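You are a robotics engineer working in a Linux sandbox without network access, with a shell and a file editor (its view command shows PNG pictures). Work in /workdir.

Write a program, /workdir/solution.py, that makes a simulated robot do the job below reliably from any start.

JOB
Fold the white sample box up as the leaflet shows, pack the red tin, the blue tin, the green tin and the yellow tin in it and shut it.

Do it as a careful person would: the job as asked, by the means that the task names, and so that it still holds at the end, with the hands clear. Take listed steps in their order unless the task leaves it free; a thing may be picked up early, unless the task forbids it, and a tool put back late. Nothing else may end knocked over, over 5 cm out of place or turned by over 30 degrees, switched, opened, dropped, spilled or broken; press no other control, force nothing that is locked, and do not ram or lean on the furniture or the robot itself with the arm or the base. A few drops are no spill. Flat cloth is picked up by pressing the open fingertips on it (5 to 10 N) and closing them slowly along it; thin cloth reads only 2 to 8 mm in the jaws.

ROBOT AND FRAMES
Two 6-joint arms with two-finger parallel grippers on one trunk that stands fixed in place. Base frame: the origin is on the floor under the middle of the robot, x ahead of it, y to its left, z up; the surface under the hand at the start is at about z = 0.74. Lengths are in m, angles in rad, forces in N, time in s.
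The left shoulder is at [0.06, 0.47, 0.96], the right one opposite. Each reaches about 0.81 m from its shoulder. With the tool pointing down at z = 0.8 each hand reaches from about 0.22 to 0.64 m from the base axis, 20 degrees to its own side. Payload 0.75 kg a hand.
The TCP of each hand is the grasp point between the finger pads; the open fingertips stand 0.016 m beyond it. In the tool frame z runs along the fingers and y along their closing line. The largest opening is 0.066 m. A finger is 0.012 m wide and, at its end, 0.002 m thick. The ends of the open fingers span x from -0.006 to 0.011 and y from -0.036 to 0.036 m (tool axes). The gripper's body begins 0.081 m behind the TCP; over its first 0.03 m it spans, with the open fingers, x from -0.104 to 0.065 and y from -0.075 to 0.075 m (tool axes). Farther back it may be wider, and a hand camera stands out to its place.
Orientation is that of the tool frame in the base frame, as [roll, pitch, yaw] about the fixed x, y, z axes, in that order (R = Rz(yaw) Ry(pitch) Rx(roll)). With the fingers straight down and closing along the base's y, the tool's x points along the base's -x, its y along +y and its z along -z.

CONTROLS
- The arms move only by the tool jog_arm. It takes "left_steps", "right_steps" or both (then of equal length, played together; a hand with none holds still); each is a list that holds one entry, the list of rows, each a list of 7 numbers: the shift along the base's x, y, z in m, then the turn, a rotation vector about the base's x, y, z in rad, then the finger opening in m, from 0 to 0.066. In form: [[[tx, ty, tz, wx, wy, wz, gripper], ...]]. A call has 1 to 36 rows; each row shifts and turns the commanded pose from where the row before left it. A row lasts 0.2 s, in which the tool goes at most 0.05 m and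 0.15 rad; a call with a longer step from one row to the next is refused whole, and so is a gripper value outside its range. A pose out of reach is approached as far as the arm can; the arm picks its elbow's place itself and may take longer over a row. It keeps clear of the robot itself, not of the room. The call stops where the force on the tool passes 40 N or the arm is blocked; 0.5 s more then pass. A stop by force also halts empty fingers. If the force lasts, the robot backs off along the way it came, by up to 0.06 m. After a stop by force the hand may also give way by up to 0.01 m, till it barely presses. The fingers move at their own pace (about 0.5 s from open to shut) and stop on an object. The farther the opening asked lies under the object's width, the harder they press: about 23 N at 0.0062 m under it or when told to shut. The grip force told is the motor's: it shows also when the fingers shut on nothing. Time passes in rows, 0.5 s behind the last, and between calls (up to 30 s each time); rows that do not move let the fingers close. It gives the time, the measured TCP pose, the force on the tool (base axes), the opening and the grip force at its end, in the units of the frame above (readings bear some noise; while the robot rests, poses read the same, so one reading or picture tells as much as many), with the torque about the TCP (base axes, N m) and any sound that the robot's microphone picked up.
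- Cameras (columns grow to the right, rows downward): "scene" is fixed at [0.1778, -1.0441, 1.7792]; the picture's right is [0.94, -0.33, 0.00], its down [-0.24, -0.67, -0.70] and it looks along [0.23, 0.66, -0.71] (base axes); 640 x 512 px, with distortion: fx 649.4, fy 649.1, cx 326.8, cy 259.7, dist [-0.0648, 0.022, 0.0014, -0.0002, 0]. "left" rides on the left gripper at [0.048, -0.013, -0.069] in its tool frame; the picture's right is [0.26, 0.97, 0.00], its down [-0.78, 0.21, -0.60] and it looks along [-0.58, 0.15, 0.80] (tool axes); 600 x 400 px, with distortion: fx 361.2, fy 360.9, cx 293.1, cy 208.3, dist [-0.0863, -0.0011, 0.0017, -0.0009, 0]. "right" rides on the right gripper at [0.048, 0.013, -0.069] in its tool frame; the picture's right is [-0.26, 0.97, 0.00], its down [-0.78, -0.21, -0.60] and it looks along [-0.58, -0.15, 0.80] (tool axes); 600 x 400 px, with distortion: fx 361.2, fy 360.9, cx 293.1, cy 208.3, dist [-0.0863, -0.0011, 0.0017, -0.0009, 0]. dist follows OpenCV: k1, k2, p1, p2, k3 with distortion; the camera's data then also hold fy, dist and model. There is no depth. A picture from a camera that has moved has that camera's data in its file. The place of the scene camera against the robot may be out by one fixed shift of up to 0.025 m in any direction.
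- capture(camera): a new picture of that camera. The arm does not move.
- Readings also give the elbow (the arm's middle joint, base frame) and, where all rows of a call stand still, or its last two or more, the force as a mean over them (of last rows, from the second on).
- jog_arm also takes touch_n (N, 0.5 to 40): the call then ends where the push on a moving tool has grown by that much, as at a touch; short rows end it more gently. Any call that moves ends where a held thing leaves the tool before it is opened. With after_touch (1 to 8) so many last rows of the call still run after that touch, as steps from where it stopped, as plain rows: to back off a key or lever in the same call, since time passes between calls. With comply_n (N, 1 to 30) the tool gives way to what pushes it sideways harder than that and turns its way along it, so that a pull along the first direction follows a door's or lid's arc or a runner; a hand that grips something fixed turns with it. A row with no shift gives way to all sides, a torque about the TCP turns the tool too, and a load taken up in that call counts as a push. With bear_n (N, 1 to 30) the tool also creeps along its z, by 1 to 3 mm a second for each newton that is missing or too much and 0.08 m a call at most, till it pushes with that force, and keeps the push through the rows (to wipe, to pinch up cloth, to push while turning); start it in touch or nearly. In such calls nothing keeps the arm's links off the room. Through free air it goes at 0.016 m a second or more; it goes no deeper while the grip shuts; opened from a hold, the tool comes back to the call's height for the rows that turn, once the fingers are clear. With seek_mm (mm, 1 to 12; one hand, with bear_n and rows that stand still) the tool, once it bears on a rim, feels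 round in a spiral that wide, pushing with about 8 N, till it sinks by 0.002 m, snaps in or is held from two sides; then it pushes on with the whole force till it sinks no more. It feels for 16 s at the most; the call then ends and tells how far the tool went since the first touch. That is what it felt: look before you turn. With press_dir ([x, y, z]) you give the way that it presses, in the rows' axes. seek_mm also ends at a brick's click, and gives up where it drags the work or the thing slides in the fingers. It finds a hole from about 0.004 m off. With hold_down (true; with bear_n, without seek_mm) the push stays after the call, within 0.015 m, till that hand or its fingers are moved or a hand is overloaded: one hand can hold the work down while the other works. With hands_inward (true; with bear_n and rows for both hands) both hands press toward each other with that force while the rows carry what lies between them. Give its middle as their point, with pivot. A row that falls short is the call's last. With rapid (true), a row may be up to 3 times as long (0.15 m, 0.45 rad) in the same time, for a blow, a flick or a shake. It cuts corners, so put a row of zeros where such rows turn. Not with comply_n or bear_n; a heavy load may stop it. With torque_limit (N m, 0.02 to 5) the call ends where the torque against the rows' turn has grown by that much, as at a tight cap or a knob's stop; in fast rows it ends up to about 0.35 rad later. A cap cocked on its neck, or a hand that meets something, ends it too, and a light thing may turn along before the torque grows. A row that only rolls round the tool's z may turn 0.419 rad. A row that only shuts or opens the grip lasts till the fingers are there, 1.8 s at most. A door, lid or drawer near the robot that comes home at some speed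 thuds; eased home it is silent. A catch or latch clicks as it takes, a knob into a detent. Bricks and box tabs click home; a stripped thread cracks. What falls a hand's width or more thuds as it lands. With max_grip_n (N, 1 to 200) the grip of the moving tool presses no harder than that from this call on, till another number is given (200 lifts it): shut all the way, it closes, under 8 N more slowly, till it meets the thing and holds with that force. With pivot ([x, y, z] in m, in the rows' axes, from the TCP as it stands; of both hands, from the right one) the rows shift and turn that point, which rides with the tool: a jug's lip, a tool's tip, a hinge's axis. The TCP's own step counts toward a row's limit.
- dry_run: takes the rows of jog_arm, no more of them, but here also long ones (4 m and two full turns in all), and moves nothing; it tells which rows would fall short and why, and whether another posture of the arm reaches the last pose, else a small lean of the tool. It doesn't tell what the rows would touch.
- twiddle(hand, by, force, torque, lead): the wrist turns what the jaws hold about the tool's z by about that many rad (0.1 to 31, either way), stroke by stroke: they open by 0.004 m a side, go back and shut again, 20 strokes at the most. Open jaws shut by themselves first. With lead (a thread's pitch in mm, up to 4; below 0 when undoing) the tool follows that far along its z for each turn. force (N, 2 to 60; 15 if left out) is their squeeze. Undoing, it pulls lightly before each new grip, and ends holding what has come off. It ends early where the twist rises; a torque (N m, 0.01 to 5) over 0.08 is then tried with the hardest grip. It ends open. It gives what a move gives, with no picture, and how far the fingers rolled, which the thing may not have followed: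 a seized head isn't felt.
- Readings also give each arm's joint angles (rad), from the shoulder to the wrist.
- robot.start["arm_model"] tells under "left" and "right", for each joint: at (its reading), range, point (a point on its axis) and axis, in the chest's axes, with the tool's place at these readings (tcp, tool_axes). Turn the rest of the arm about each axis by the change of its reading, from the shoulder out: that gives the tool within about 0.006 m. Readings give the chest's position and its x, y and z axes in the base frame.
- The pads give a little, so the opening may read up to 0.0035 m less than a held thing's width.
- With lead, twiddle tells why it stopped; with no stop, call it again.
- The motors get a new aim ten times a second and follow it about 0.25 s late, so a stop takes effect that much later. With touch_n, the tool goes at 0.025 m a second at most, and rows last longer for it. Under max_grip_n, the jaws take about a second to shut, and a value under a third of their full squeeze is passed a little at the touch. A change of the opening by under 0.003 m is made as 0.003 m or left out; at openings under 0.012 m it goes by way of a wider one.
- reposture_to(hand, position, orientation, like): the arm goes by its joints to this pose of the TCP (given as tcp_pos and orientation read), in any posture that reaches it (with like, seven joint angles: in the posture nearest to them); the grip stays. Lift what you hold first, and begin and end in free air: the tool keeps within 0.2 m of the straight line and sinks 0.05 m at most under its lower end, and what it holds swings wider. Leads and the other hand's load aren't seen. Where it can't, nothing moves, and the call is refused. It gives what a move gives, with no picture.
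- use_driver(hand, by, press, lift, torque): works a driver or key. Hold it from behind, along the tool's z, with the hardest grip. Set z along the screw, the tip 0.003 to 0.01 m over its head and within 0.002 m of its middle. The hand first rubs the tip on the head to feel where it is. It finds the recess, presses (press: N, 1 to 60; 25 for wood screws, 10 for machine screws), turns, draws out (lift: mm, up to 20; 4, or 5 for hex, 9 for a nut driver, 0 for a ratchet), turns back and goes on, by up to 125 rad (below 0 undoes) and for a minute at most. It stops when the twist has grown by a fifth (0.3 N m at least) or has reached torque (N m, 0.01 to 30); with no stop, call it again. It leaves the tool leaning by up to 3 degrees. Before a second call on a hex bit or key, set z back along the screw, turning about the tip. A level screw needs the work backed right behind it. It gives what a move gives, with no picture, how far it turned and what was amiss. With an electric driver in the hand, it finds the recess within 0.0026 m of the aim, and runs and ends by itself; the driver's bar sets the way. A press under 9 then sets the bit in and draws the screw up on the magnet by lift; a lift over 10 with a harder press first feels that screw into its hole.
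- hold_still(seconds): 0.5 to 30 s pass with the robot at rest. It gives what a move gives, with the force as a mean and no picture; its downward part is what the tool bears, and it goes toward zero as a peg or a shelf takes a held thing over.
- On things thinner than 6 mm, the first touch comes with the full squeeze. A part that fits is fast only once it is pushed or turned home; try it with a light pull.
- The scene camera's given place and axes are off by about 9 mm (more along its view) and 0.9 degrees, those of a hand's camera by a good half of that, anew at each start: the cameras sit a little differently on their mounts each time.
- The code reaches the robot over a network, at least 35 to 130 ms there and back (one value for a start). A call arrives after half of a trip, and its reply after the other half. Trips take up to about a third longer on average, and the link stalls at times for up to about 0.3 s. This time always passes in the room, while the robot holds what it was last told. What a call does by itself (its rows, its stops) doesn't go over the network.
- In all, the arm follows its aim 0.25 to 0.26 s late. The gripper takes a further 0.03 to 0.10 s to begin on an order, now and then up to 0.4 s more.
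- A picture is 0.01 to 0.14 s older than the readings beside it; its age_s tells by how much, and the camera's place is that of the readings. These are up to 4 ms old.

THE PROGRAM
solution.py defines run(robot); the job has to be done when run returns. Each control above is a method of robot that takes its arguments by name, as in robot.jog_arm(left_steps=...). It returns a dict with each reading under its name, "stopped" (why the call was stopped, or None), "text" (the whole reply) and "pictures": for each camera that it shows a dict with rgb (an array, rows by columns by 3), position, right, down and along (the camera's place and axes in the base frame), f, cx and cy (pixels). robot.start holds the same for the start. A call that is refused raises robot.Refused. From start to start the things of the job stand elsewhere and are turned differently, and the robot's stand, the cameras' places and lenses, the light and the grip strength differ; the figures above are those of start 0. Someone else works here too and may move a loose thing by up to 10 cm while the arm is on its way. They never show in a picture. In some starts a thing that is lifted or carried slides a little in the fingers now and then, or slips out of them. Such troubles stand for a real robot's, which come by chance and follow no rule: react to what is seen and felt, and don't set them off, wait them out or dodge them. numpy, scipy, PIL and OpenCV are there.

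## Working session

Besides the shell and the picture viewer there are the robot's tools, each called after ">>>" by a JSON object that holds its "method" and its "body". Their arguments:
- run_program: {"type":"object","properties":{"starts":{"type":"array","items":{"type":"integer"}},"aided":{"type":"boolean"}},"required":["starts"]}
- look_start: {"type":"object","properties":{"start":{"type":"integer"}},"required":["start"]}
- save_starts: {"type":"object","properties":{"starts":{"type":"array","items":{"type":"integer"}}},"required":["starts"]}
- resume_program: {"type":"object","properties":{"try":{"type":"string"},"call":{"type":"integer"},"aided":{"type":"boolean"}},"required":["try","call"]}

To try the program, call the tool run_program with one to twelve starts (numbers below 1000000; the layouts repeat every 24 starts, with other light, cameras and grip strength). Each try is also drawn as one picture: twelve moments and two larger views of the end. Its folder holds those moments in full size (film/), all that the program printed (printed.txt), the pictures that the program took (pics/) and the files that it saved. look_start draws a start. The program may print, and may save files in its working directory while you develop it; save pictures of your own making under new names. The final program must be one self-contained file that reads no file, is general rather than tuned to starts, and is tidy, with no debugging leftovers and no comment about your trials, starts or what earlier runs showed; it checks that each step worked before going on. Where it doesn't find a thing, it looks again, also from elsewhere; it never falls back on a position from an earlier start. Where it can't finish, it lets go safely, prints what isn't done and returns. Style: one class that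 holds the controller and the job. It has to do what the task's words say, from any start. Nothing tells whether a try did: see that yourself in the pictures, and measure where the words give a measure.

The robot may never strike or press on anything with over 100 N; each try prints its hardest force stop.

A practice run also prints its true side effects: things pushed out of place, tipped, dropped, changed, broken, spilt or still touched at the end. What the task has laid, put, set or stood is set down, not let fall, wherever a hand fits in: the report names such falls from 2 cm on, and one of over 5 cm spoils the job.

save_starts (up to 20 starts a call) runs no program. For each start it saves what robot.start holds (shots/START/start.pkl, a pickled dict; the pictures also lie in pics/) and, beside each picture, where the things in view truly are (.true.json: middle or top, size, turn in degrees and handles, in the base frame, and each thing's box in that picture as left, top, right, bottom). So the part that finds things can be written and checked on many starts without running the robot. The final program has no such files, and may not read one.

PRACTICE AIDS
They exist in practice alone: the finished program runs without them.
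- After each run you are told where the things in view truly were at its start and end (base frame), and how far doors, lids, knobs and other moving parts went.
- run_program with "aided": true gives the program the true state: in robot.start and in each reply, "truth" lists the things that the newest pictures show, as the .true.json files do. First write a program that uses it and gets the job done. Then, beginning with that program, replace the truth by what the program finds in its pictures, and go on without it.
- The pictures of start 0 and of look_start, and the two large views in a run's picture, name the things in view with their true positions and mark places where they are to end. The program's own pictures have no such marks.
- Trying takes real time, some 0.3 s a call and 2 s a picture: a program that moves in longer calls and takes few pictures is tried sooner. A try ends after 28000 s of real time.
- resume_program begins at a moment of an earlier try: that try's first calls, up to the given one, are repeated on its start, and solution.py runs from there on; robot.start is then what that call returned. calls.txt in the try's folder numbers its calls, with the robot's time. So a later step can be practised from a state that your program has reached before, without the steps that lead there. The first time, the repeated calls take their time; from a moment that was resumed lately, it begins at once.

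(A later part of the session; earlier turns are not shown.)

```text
295 STOP row 2 (right hand): the force on the tool passed 
302 PERC d[-2, 0] -0.1 feR=86/90 feL=85/90 *front=72/89 *inner=180/268
305 heard click, click
314 PERC d[-2, 1] 0.0 *inner=244/268
 0@0 1@33 2@35 3@96 4@133 5@149 6@181 7@198 8@217 9@227 10@246 11@256 12@314 13@354 14@377 15@405 16@417 17@420 18@438 19@455 20@473 21@491 22@515
516  box [403, 5, 741] y1 t0 sL?=90 beL=89 back=87 feL=90 wL?=100 front=89 lid?=95 rim=80 sR?=90 beR?=89 flap?=84 wR?=99 inner=99 feR?=90
== end @516 t=1752

start 8: the program ran to its end; ended at 1622 s after 471 calls; force stops 0; side effects: none; picture: runs/051_start8/film.png
truly, at the start (base frame, m): white sample box middle [0.403, -0.034, 0.741], turned 12.0 degrees; red tin middle [0.358, -0.271, 0.754], turned -98.0 degrees; white sample box inside top [0.403, -0.032, 0.743], turned 12.0 degrees; blue tin middle [0.436, -0.266, 0.754], turned -89.0 degrees; green tin middle [0.514, -0.261, 0.754], turned -80.0 degrees; yellow tin middle [0.592, -0.256, 0.754], turned -71.0 degrees; white sample box back wall middle [0.382, 0.065, 0.741], turned to -0.0 degrees (shut 90.0, open 0.0); white sample box left side middle [0.295, -0.058, 0.741], turned to 0.0 degrees (shut 90.0, open 0.0); white sample box left back ear middle [0.274, 0.041, 0.741], turned to 0.0 degrees (shut 90.0, open 0.0); green cloth middle [0.46, -0.464, 0.758], its own corners [[0.438, -0.356, 0.741], [0.443, -0.473, 0.745], [0.451, -0.629, 0.741], [0.55, -0.396, 0.741]], 38% lying open; white sample box lid middle [0.362, 0.159, 0.741], turned to -0.0 degrees (shut 90.0, open 0.0); white sample box front wall middle [0.425, -0.133, 0.741], turned to -0.0 degrees (shut 90.0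, open 0.0); white sample box left lid wing middle [0.262, 0.14, 0.741], turned to 0.0 degrees (shut 90.0, open 0.0); white sample box right side middle [0.512, -0.011, 0.741], turned to 0.0 degrees (shut 90.0, open 0.0); white sample box right back ear middle [0.49, 0.088, 0.741], turned to 0.0 degrees (shut 90.0, open 0.0); white sample box left front ear middle [0.317, -0.158, 0.741], turned to 0.0 degrees (shut 90.0, open 0.0)
truly, at the end (base frame, m): white sample box inside top [0.398, -0.005, 0.743], turned 3.0 degrees; folded blue t-shirt middle [0.487, 0.473, 0.769], turned -89.0 degrees; green cloth middle [0.46, -0.464, 0.758], its own corners [[0.438, -0.356, 0.741], [0.443, -0.473, 0.745], [0.451, -0.629, 0.741], [0.55, -0.396, 0.741]], 38% lying open; folded blue t-shirt middle [0.492, 0.477, 0.749], turned -91.0 degrees; tin carrier middle [0.475, -0.264, 0.743], turned -86.0 degrees; white sample box wall top middle [0.402, -0.085, 0.781], turned to 80.2 degrees (shut 90.0, open 0.0); white sample box front wall middle [0.403, -0.088, 0.761], turned to 89.3 degrees (shut 90.0, open 0.0); white sample box back wall middle [0.394, 0.076, 0.761], turned to 86.8 degrees (shut 90.0, open 0.0); white sample box inner wall middle [0.402, -0.081, 0.763], turned to 98.6 degrees (shut 90.0, open 0.0); white sample box lid flap middle [0.402, -0.077, 0.765], turned to 86.0 degrees (shut 90.0, open 0.0)
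truly, parts that move: white sample box back wall turns from 90 (shut) to 0 (open) degrees: -0 at the start, -0 to 90.7 on the way, 86.8 at the end; white sample box left side turns from 90 (shut) to 0 (open) degrees: 0 at the start, 0 to 160.4 on the way, 90 at the end; white sample box left back ear turns from 90 (shut) to 0 (open) degrees: 0 at the start, -78.2 to 148.9 on the way, 89.3 at the end; white sample box lid turns from 90 (shut) to 0 (open) degrees: -0 at the start, -0.1 to 93.2 on the way, 93.2 at the end; white sample box front wall turns from 90 (shut) to 0 (open) degrees: -0 at the start, -0 to 90.6 on the way, 89.3 at the end; white sample box left lid wing turns from 90 (shut) to 0 (open) degrees: 0 at the start, 0 to 172 on the way, 98 at the end; white sample box right side turns from 90 (shut) to 0 (open) degrees: 0 at the start, 0 to 158.1 on the way, 89.9 at the end; white sample box right back ear turns from 90 (shut) to 0 (open) degrees: 0 at the start, -70.6 to 148.8 on the way, 89.3 at the end
266 heard click, click
273 PERC d[0, 1] -0.1 *front=77/89 *inner=208/268
 0@0 1@36 2@38 3@105 4@120 5@129 6@154 7@171 8@190 9@200 10@219 11@229 12@273 13@314 14@337 15@357 16@369 17@372 18@390 19@410 20@428 21@446 22@470
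471  box [399, -7, 741] y3 t0 back=87 sL?=90 beL=89 lid?=93 front=89 wL?=98 sR?=90 beR?=89 feL=90 rim=80 flap?=86 inner=99 wR?=95 feR?=90
== end @471 t=1622

start 9: the program ran to its end; ended at 1637 s after 480 calls; force stops 0; side effects: none; picture: runs/051_start9/film.png
truly, at the start (base frame, m): white sample box middle [0.477, 0.01, 0.741], turned -22.0 degrees; red tin middle [0.429, -0.239, 0.754], turned -103.0 degrees; white sample box inside top [0.477, 0.011, 0.743], turned -22.0 degrees; blue tin middle [0.507, -0.24, 0.754], turned -94.0 degrees; green tin middle [0.585, -0.241, 0.754], turned -85.0 degrees; yellow tin middle [0.663, -0.242, 0.754], turned -76.0 degrees; white sample box left front ear middle [0.336, -0.044, 0.741], turned to 0.0 degrees (shut 90.0, open 0.0); white sample box left side middle [0.374, 0.051, 0.741], turned to 0.0 degrees (shut 90.0, open 0.0); white sample box front wall middle [0.439, -0.084, 0.741], turned to -0.0 degrees (shut 90.0, open 0.0); white sample box wall top middle [0.431, -0.106, 0.741], turned to -0.0 degrees (shut 90.0, open 0.0); white sample box inner wall middle [0.422, -0.127, 0.741], turned to -0.0 degrees (shut 90.0, open 0.0); white sample box left back ear middle [0.411, 0.144, 0.741], turned to 0.0 degrees (shut 90.0, open 0.0); white sample box back wall middle [0.514, 0.104, 0.741], turned to -0.0 degrees (shut 90.0, open 0.0); white sample box right front ear middle [0.542, -0.127, 0.741], turned to -0.0 degrees (shut 90.0, open 0.0); white sample box left lid wing middle [0.457, 0.233, 0.741], turned to 0.0 degrees (shut 90.0, open 0.0); white sample box right side middle [0.58, -0.032, 0.741], turned to 0.0 degrees (shut 90.0, open 0.0)
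truly, at the end (base frame, m): white sample box inside top [0.401, -0.008, 0.743], turned 1.0 degrees; green cloth middle [0.56, -0.464, 0.758], its own corners [[0.538, -0.356, 0.741], [0.543, -0.473, 0.745], [0.551, -0.629, 0.741], [0.65, -0.396, 0.741]], 38% lying open; folded blue t-shirt middle [0.587, 0.472, 0.769], turned -89.0 degrees; tin carrier middle [0.546, -0.24, 0.743], turned -91.0 degrees; white sample box wall top middle [0.402, -0.088, 0.781], turned to 79.6 degrees (shut 90.0, open 0.0); folded blue t-shirt middle [0.592, 0.477, 0.749], turned -91.0 degrees; white sample box front wall middle [0.403, -0.091, 0.761], turned to 89.3 degrees (shut 90.0, open 0.0); white sample box inner wall middle [0.402, -0.084, 0.763], turned to 99.2 degrees (shut 90.0, open 0.0); white sample box lid flap middle [0.402, -0.08, 0.759], turned to 84.5 degrees (shut 90.0, open 0.0); white sample box back wall middle [0.399, 0.073, 0.761], turned to 87.3 degrees (shut 90.0, open 0.0)
truly, parts that move: white sample box left front ear turns from 90 (shut) to 0 (open) degrees: 0 at the start, -75.6 to 147.5 on the way, 89.5 at the end; white sample box left side turns from 90 (shut) to 0 (open) degrees: 0 at the start, 0 to 160.1 on the way, 90.3 at the end; white sample box front wall turns from 90 (shut) to 0 (open) degrees: -0 at the start, -0 to 90.7 on the way, 89.3 at the end; white sample box wall top turns from 90 (shut) to 0 (open) degrees: -0 at the start, -0 to 96 on the way, 79.6 at the end; white sample box inner wall turns from 90 (shut) to 0 (open) degrees: -0 at the start, -0 to 109.4 on the way, 99.2 at the end; white sample box left back ear turns from 90 (shut) to 0 (open) degrees: 0 at the start, -77.2 to 148.9 on the way, 89.3 at the end; white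 sample box back wall turns from 90 (shut) to 0 (open) degrees: -0 at the start, -0.1 to 90.7 on the way, 87.3 at the end; white sample box right front ear turns from 90 (shut) to 0 (open) degrees: -0 at the start, -62.9 to 146.8 on the way, 89.5 at the end
278 heard click, click
284 PERC d[0, -2] 0.1 *front=72/89 *inner=196/268
289 PERC d[1, -2] 0.1 front=75/89 inner=207/268
 0@0 1@31 2@37 3@106 4@128 5@137 6@162 7@179 8@198 9@208 10@226 11@236 12@284 13@324 14@349 15@369 16@381 17@384 18@402 19@419 20@437 21@455 22@479
480  box [401, -9, 741] y1 t0 feL=90 sL?=90 front=89 rim=80 inner=99 beL=89 back?=87 feR?=90 wL?=96 sR?=90 flap=84 lid?=95 beR?=89 wR?=95
== end @480 t=1637

start 10: the program ran to its end; ended at 1459 s after 466 calls; force stops 8, the hardest at 40 N; side effects: sample box is still touched; picture: runs/051_start10/film.png
truly, at the start (base frame, m): white sample box middle [0.436, -0.008, 0.741], turned 18.0 degrees; red tin middle [0.339, -0.298, 0.754], turned -96.0 degrees; white sample box inside top [0.436, -0.007, 0.743], turned 18.0 degrees; blue tin middle [0.417, -0.29, 0.754], turned -87.0 degrees; green tin middle [0.494, -0.281, 0.754], turned -78.0 degrees; yellow tin middle [0.572, -0.272, 0.754], turned -69.0 degrees; white sample box left back ear middle [0.3, 0.054, 0.741], turned to 0.0 degrees (shut 90.0, open 0.0); white sample box back wall middle [0.406, 0.088, 0.741], turned to -0.0 degrees (shut 90.0, open 0.0); white sample box left side middle [0.33, -0.042, 0.741], turned to 0.0 degrees (shut 90.0, open 0.0); white sample box left lid wing middle [0.279, 0.151, 0.741], turned to 0.0 degrees (shut 90.0, open 0.0); white sample box lid middle [0.377, 0.18, 0.741], turned to -0.0 degrees (shut 90.0, open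 0.0); white sample box left front ear middle [0.362, -0.14, 0.741], turned to -0.0 degrees (shut 90.0, open 0.0); tin carrier middle [0.455, -0.285, 0.743], turned -84.0 degrees; white sample box right back ear middle [0.512, 0.121, 0.741], turned to 0.0 degrees (shut 90.0, open 0.0); white sample box front wall middle [0.467, -0.105, 0.741], turned to -0.0 degrees (shut 90.0, open 0.0); green cloth middle [0.46, -0.464, 0.758], its own corners [[0.438, -0.356, 0.741], [0.443, -0.473, 0.745], [0.451, -0.629, 0.741], [0.55, -0.395, 0.741]], 38% lying open
truly, at the end (base frame, m): white sample box middle [0.399, -0.005, 0.741], turned 0.0 degrees; red tin middle [0.339, -0.298, 0.754], turned -96.0 degrees; white sample box inside top [0.399, -0.003, 0.743], turned 0.0 degrees; blue tin middle [0.417, -0.29, 0.754], turned -87.0 degrees; green tin middle [0.494, -0.281, 0.754], turned -78.0 degrees; yellow tin middle [0.572, -0.272, 0.754], turned -69.0 degrees; white sample box back wall middle [0.399, 0.096, 0.741], turned to 0.0 degrees (shut 90.0, open 0.0); white sample box left back ear middle [0.329, 0.076, 0.761], turned to 84.2 degrees (shut 90.0, open 0.0); white sample box right back ear middle [0.468, 0.076, 0.761], turned to 84.0 degrees (shut 90.0, open 0.0); white sample box left side middle [0.307, -0.005, 0.761], turned to 89.6 degrees (shut 90.0, open 0.0); white sample box right side middle [0.49, -0.005, 0.761], turned to 89.6 degrees (shut 90.0, open 0.0); white sample box lid middle [0.399, 0.192, 0.741], turned to -0.0 degrees (shut 90.0, open 0.0); white sample box inner wall middle [0.398, -0.091, 0.783], turned to 58.7 degrees (shut 90.0, open 0.0); white sample box front wall middle [0.398, -0.099, 0.757], turned to 50.2 degrees (shut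 90.0, open 0.0); white sample box left front ear middle [0.331, -0.084, 0.761], turned to 86.4 degrees (shut 90.0, open 0.0); white sample box right front ear middle [0.466, -0.085, 0.761], turned to 86.4 degrees (shut 90.0, open 0.0)
truly, parts that move: white sample box left back ear turns from 90 (shut) to 0 (open) degrees: 0 at the start, -74.4 to 148.4 on the way, 84.2 at the end; white sample box back wall turns from 90 (shut) to 0 (open) degrees: -0 at the start, -0 to -0 on the way, 0 at the end; white sample box left side turns from 90 (shut) to 0 (open) degrees: 0 at the start, 0 to 159.3 on the way, 89.6 at the end; white sample box left lid wing turns from 90 (shut) to 0 (open) degrees: 0 at the start, 0 to 0.1 on the way, 0.1 at the end; white sample box lid turns from 90 (shut) to 0 (open) degrees: -0 at the start, -0 to -0 on the way, -0 at the end; white sample box left front ear turns from 90 (shut) to 0 (open) degrees: -0 at the start, -74.5 to 147.5 on the way, 86.4 at the end; white sample box right back ear turns from 90 (shut) to 0 (open) degrees: 0 at the start, -70.4 to 148.3 on the way, 84 at the end; white sample box front wall turns from 90 (shut) to 0 (open) degrees: -0 at the start, -0.1 to 91 on the way, 50.2 at the end
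271 STOP row 5 (right hand): the force on the tool passed 
296 STOP row 33 (right hand): the force on the tool passed
314 PERC d[0, 0] -0.2 inner=166/178
321 STOP row 36 (right hand): the force on the tool passed
339 PERC d[0, 0] -0.1 inner=164/177
344 LETGO the front wall is not locked []
356 STOP row 34 (right hand): the force on the tool passed
374 PERC d[0, 0] -0.3 inner=165/177
381 STOP row 36 (right hand): the force on the tool passed
407 STOP row 4 (right hand): the force on the tool passed 
433 STOP row 5 (right hand): the force on the tool passed 
443 STOP row 7 (right hand): the force on the tool passed 
461 PERC d[0, 1] -0.1 inner=165/178
ve
<run_path>.Unfinished: the front wall is not locked

During handling of the above exception, another exception occurred:

Traceback (most recent call last): 1950, in run 1955, in exp 1946, in job 1816, in do 1463, in fold_front 1242, in achieve
<run_path>.Unfinished: the front wall is not locked

 0@0 1@35 2@37 3@103 4@118 5@127 6@152 7@169 8@188 9@198 10@217 11@227
466  box [399, -5, 741] y0 t0 beL=84 sL=90 feL=86 beR=84 front=50 sR=90 rim?=56 inner=59 feR=86
== end @466 t=1459

start 11: the program ran to its end; ended at 1895 s after 565 calls; force stops 2, the hardest at 47 N; side effects: none; picture: runs/051_start11/film.png
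truly, at the start (base frame, m): white sample box middle [0.433, 0.001, 0.742], turned -27.0 degrees; red tin middle [0.57, -0.244, 0.754], turned 84.0 degrees; white sample box inside top [0.434, 0.002, 0.744], turned -27.0 degrees; blue tin middle [0.492, -0.252, 0.754], turned 93.0 degrees; green tin middle [0.415, -0.26, 0.754], turned 102.0 degrees; yellow tin middle [0.337, -0.268, 0.754], turned 111.0 degrees; white sample box left side middle [0.334, 0.051, 0.742], turned to 0.2 degrees (shut 90.0, open 0.0); white sample box left front ear middle [0.288, -0.041, 0.742], turned to 0.5 degrees (shut 90.0, open 0.0); white sample box front wall middle [0.388, -0.09, 0.742], turned to 0.1 degrees (shut 90.0, open 0.0); white sample box left back ear middle [0.379, 0.14, 0.742], turned to -0.0 degrees (shut 90.0, open 0.0); white sample box wall top middle [0.377, -0.11, 0.742], turned to 0.0 degrees (shut 90.0, open 0.0); white sample box back wall middle [0.479, 0.091, 0.742], turned to -0.4 degrees (shut 90.0, open 0.0); white sample box inner wall middle [0.367, -0.13, 0.742], turned to 0.0 degrees (shut 90.0, open 0.0); tin carrier middle [0.454, -0.256, 0.743], turned 96.0 degrees; green cloth middle [0.46, -0.464, 0.758], its own corners [[0.438, -0.356, 0.741], [0.443, -0.473, 0.745], [0.451, -0.629, 0.741], [0.55, -0.395, 0.741]], 38% lying open; white sample box right side middle [0.532, -0.049, 0.743], turned to 0.6 degrees (shut 90.0, open 0.0)
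truly, at the end (base frame, m): white sample box inside top [0.393, -0.001, 0.743], turned 1.0 degrees; green cloth middle [0.46, -0.464, 0.758], its own corners [[0.438, -0.356, 0.741], [0.443, -0.473, 0.745], [0.451, -0.629, 0.741], [0.55, -0.395, 0.741]], 38% lying open; folded blue t-shirt middle [0.486, 0.473, 0.769], turned -89.0 degrees; folded blue t-shirt middle [0.492, 0.477, 0.749], turned -91.0 degrees; tin carrier middle [0.454, -0.256, 0.743], turned 96.0 degrees; white sample box wall top middle [0.394, -0.081, 0.781], turned to 81.0 degrees (shut 90.0, open 0.0); white sample box front wall middle [0.394, -0.085, 0.761], turned to 89.3 degrees (shut 90.0, open 0.0); white sample box back wall middle [0.392, 0.08, 0.761], turned to 86.8 degrees (shut 90.0, open 0.0); white sample box inner wall middle [0.394, -0.077, 0.762], turned to 97.8 degrees (shut 90.0, open 0.0); white sample box lid flap middle [0.394, -0.073, 0.764], turned to 85.8 degrees (shut 90.0, open 0.0)
truly, parts that move: white sample box left side turns from 90 (shut) to 0 (open) degrees: 0.2 at the start, 0 to 159.2 on the way, 90.1 at the end; white sample box left front ear turns from 90 (shut) to 0 (open) degrees: 0.5 at the start, -74.3 to 147.5 on the way, 89.5 at the end; white sample box front wall turns from 90 (shut) to 0 (open) degrees: 0.1 at the start, -0.1 to 90.2 on the way, 89.3 at the end; white sample box left back ear turns from 90 (shut) to 0 (open) degrees: -0 at the start, -74.3 to 148.6 on the way, 89.3 at the end; white sample box wall top turns from 90 (shut) to 0 (open) degrees: 0 at the start, -0.6 to 97.5 on the way, 81 at the end; white sample box back wall turns from 90 (shut) to 0 (open) degrees: -0.4 at the start, -1.1 to 90.6 on the way, 86.8 at the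 end; white sample box inner wall turns from 90 (shut) to 0 (open) degrees: 0 at the start, -0.5 to 109.5 on the way, 97.8 at the end; white sample box right side turns from 90 (shut) to 0 (open) degrees: 0.6 at the start, 0.6 to 158.2 on the way, 90.1 at the end
75 STOP row 5 (left hand): the force on the tool passed i
361 heard click, click
363 STOP row 2 (right hand): the force on the tool passed 
370 PERC d[-1, -1] -0.1 feR=85/90 feL=85/90 *front=75/89 *inner=169/268
 0@0 1@31 2@33 3@166 4@181 5@197 6@222 7@239 8@258 9@268 10@286 11@296 12@370 13@410 14@433 15@453 16@465 17@468 18@488 19@505 20@523 21@540 22@564
565  box [393, -3, 741] y1 t0 sL?=90 feL=90 front=89 beL=89 rim=81 back=87 inner=98 sR?=90 feR?=90 wL?=93 flap?=86 lid?=94 beR?=89 wR?=94
== end @565 t=1895

start 20: the program ran to its end; ended at 1630 s after 496 calls; force stops 9, the hardest at 40 N; side effects: sample box is still touched; sample box front is still touched; sample box roll is still touched; sample box inner is still touched; picture: runs/051_start20/film.png
truly, at the start (base frame, m): white sample box middle [0.436, -0.022, 0.742], turned -23.0 degrees; red tin middle [0.296, -0.266, 0.754], turned -96.0 degrees; white sample box inside top [0.436, -0.02, 0.744], turned -23.0 degrees; blue tin middle [0.374, -0.258, 0.754], turned -87.0 degrees; green tin middle [0.452, -0.25, 0.754], turned -78.0 degrees; yellow tin middle [0.529, -0.242, 0.754], turned -69.0 degrees; white sample box left side middle [0.333, 0.022, 0.742], turned to 0.1 degrees (shut 90.0, open 0.0); white sample box left front ear middle [0.293, -0.073, 0.742], turned to 0.1 degrees (shut 90.0, open 0.0); white sample box left back ear middle [0.373, 0.114, 0.742], turned to -0.0 degrees (shut 90.0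, open 0.0); white sample box front wall middle [0.396, -0.115, 0.742], turned to -0.0 degrees (shut 90.0, open 0.0); white sample box back wall middle [0.475, 0.071, 0.742], turned to -0.2 degrees (shut 90.0, open 0.0); white sample box wall top middle [0.387, -0.136, 0.742], turned to -0.0 degrees (shut 90.0, open 0.0); white sample box inner wall middle [0.378, -0.157, 0.742], turned to -0.0 degrees (shut 90.0, open 0.0); white sample box right side middle [0.538, -0.065, 0.743], turned to 0.0 degrees (shut 90.0, open 0.0); green cloth middle [0.46, -0.464, 0.758], its own corners [[0.438, -0.356, 0.741], [0.443, -0.473, 0.745], [0.451, -0.629, 0.741], [0.55, -0.395, 0.741]], 38% lying open; white sample box left lid wing middle [0.42, 0.202, 0.742], turned to 0.0 degrees (shut 90.0, open 0.0)
truly, at the end (base frame, m): white sample box middle [0.401, 0.007, 0.741], turned 1.0 degrees; red tin middle [0.296, -0.266, 0.754], turned -96.0 degrees; white sample box inside top [0.401, 0.009, 0.743], turned 1.0 degrees; blue tin middle [0.374, -0.258, 0.754], turned -87.0 degrees; green tin middle [0.452, -0.25, 0.754], turned -78.0 degrees; yellow tin middle [0.529, -0.242, 0.754], turned -69.0 degrees; white sample box wall top middle [0.402, -0.07, 0.782], turned to 57.9 degrees (shut 90.0, open 0.0); white sample box inner wall middle [0.402, -0.049, 0.779], turned to 46.6 degrees (shut 90.0, open 0.0); white sample box front wall middle [0.402, -0.074, 0.761], turned to 91.3 degrees (shut 90.0, open 0.0); white sample box back wall middle [0.399, 0.109, 0.742], turned to 0.5 degrees (shut 90.0, open 0.0); white sample box right front ear middle [0.47, -0.063, 0.761], turned to 105.7 degrees (shut 90.0, open 0.0); white sample box left back ear middle [0.33, 0.087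, 0.761], turned to 84.1 degrees (shut 90.0, open 0.0); white sample box right back ear middle [0.469, 0.089, 0.761], turned to 83.3 degrees (shut 90.0, open 0.0); white sample box left front ear middle [0.334, -0.065, 0.761], turned to 105.6 degrees (shut 90.0, open 0.0); white sample box left side middle [0.309, 0.006, 0.761], turned to 89.2 degrees (shut 90.0, open 0.0); white sample box right side middle [0.493, 0.009, 0.761], turned to 89.0 degrees (shut 90.0, open 0.0)
truly, parts that move: white sample box left side turns from 90 (shut) to 0 (open) degrees: 0.1 at the start, 0 to 159.3 on the way, 89.2 at the end; white sample box left front ear turns from 90 (shut) to 0 (open) degrees: 0.1 at the start, -74.7 to 147.3 on the way, 105.6 at the end; white sample box left back ear turns from 90 (shut) to 0 (open) degrees: -0 at the start, -74.6 to 148.7 on the way, 84.1 at the end; white sample box front wall turns from 90 (shut) to 0 (open) degrees: -0 at the start, -0 to 91.4 on the way, 91.3 at the end; white sample box back wall turns from 90 (shut) to 0 (open) degrees: -0.2 at the start, -0.4 to 11 on the way, 0.5 at the end; white sample box wall top turns from 90 (shut) to 0 (open) degrees: -0 at the start, -0 to 96.5 on the way, 57.9 at the end; white sample box inner wall turns from 90 (shut) to 0 (open) degrees: -0 at the start, -0 to 81.7 on the way, 46.6 at the end; white sample box right side turns from 90 (shut) to 0 (open) degrees: 0 at the start, 0 to 157.9 on the way, 89 at the end
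351 STOP row 7 (right hand): the force on the tool passed 
361 STOP row 9 (right hand): the force on the tool passed 
371 STOP row 6 (right hand): the force on the tool passed 
381 STOP row 7 (right hand): the force on the tool passed 
406 PERC d[1, 0] -0.1 front=56/50 inner=155/138
419 PERC d[0, 0] -0.2 *front=54/86 *inner=149/189
419 LETGO the front wall is not locked []
424 PERC d[0, -1] -0.1 front=70/53
440 STOP row 5 (right hand): the force on the tool passed 
450 STOP row 5 (right hand): the force on the tool passed 
476 STOP row 6 (right hand): the force on the tool passed 
486 STOP row 6 (right hand): the force on the tool passed 
496 STOP row 7 (right hand): the force on the tool passed 
n, another exception occurred:

Traceback (most recent call last): 1950, in run 1955, in exp 1946, in job 1816, in do 1463, in fold_front 1238, in achieve 1439, in lock_front 1429, in roll_front 1081, in perform 1896, in work 1074, in work 232, in drive 245, in play 1866, in call
SystemError: stops

 0@0 1@32 2@37 3@132 4@154 5@198 6@229 7@246 8@264 9@274 10@293 11@303
496  box [401, 7, 741] y1 t0 sL=89 feL=106 beL=84 front=91 rim=58 inner=47 sR=89 flap?=1 beR=83 feR=106
== end @496 t=1630
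```

```bash
cd /workdir; ls; ls dev; wc -l dev/*.py
```

```text
dev
old
pics
runs
shots
solution.py
start0
v
a1.py
a2.py
a3.py
a4.py
a5.py
a6.py
a7.py
a8.py
base.py
build.py
core.py
devtail.py
e1.py
e2.py
e3.py
ed.py
f.sh
fake.py
fits.pkl
fold.py
job.py
kin.py
lab.py
model.py
n.sh
pack.py
plan.py
q.sh
r1.py
r2.py
r3.py
see.py
show.py
t1.py
t2.py
vis.py
x1.py
x10.py
x2.py
x3.py
x4.py
x5.py
x6.py
x7.py
x8.py
x9.py
xa.py
xb.py
xlib.py
    17 dev/a1.py
    21 dev/a2.py
    32 dev/a3.py
    51 dev/a4.py
    28 dev/a5.py
    18 dev/a6.py
    27 dev/a7.py
     9 dev/a8.py
    79 dev/base.py
    12 dev/build.py
   322 dev/core.py
   127 dev/devtail.py
    29 dev/e1.py
    20 dev/e2.py
    30 dev/e3.py
     4 dev/ed.py
    49 dev/fake.py
   552 dev/fold.py
   115 dev/job.py
    14 dev/kin.py
    37 dev/lab.py
    70 dev/model.py
   227 dev/pack.py
   131 dev/plan.py
    36 dev/r1.py
    15 dev/r2.py
    13 dev/r3.py
   478 dev/see.py
     7 dev/show.py
    27 dev/t1.py
    21 dev/t2.py
    27 dev/vis.py
    12 dev/x1.py
    20 dev/x10.py
    30 dev/x2.py
    15 dev/x3.py
    10 dev/x4.py
     6 dev/x5.py
    17 dev/x6.py
    35 dev/x7.py
    22 dev/x8.py
    20 dev/x9.py
     3 dev/xa.py
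    28 dev/xb.py
   158 dev/xlib.py
  3021 total
```

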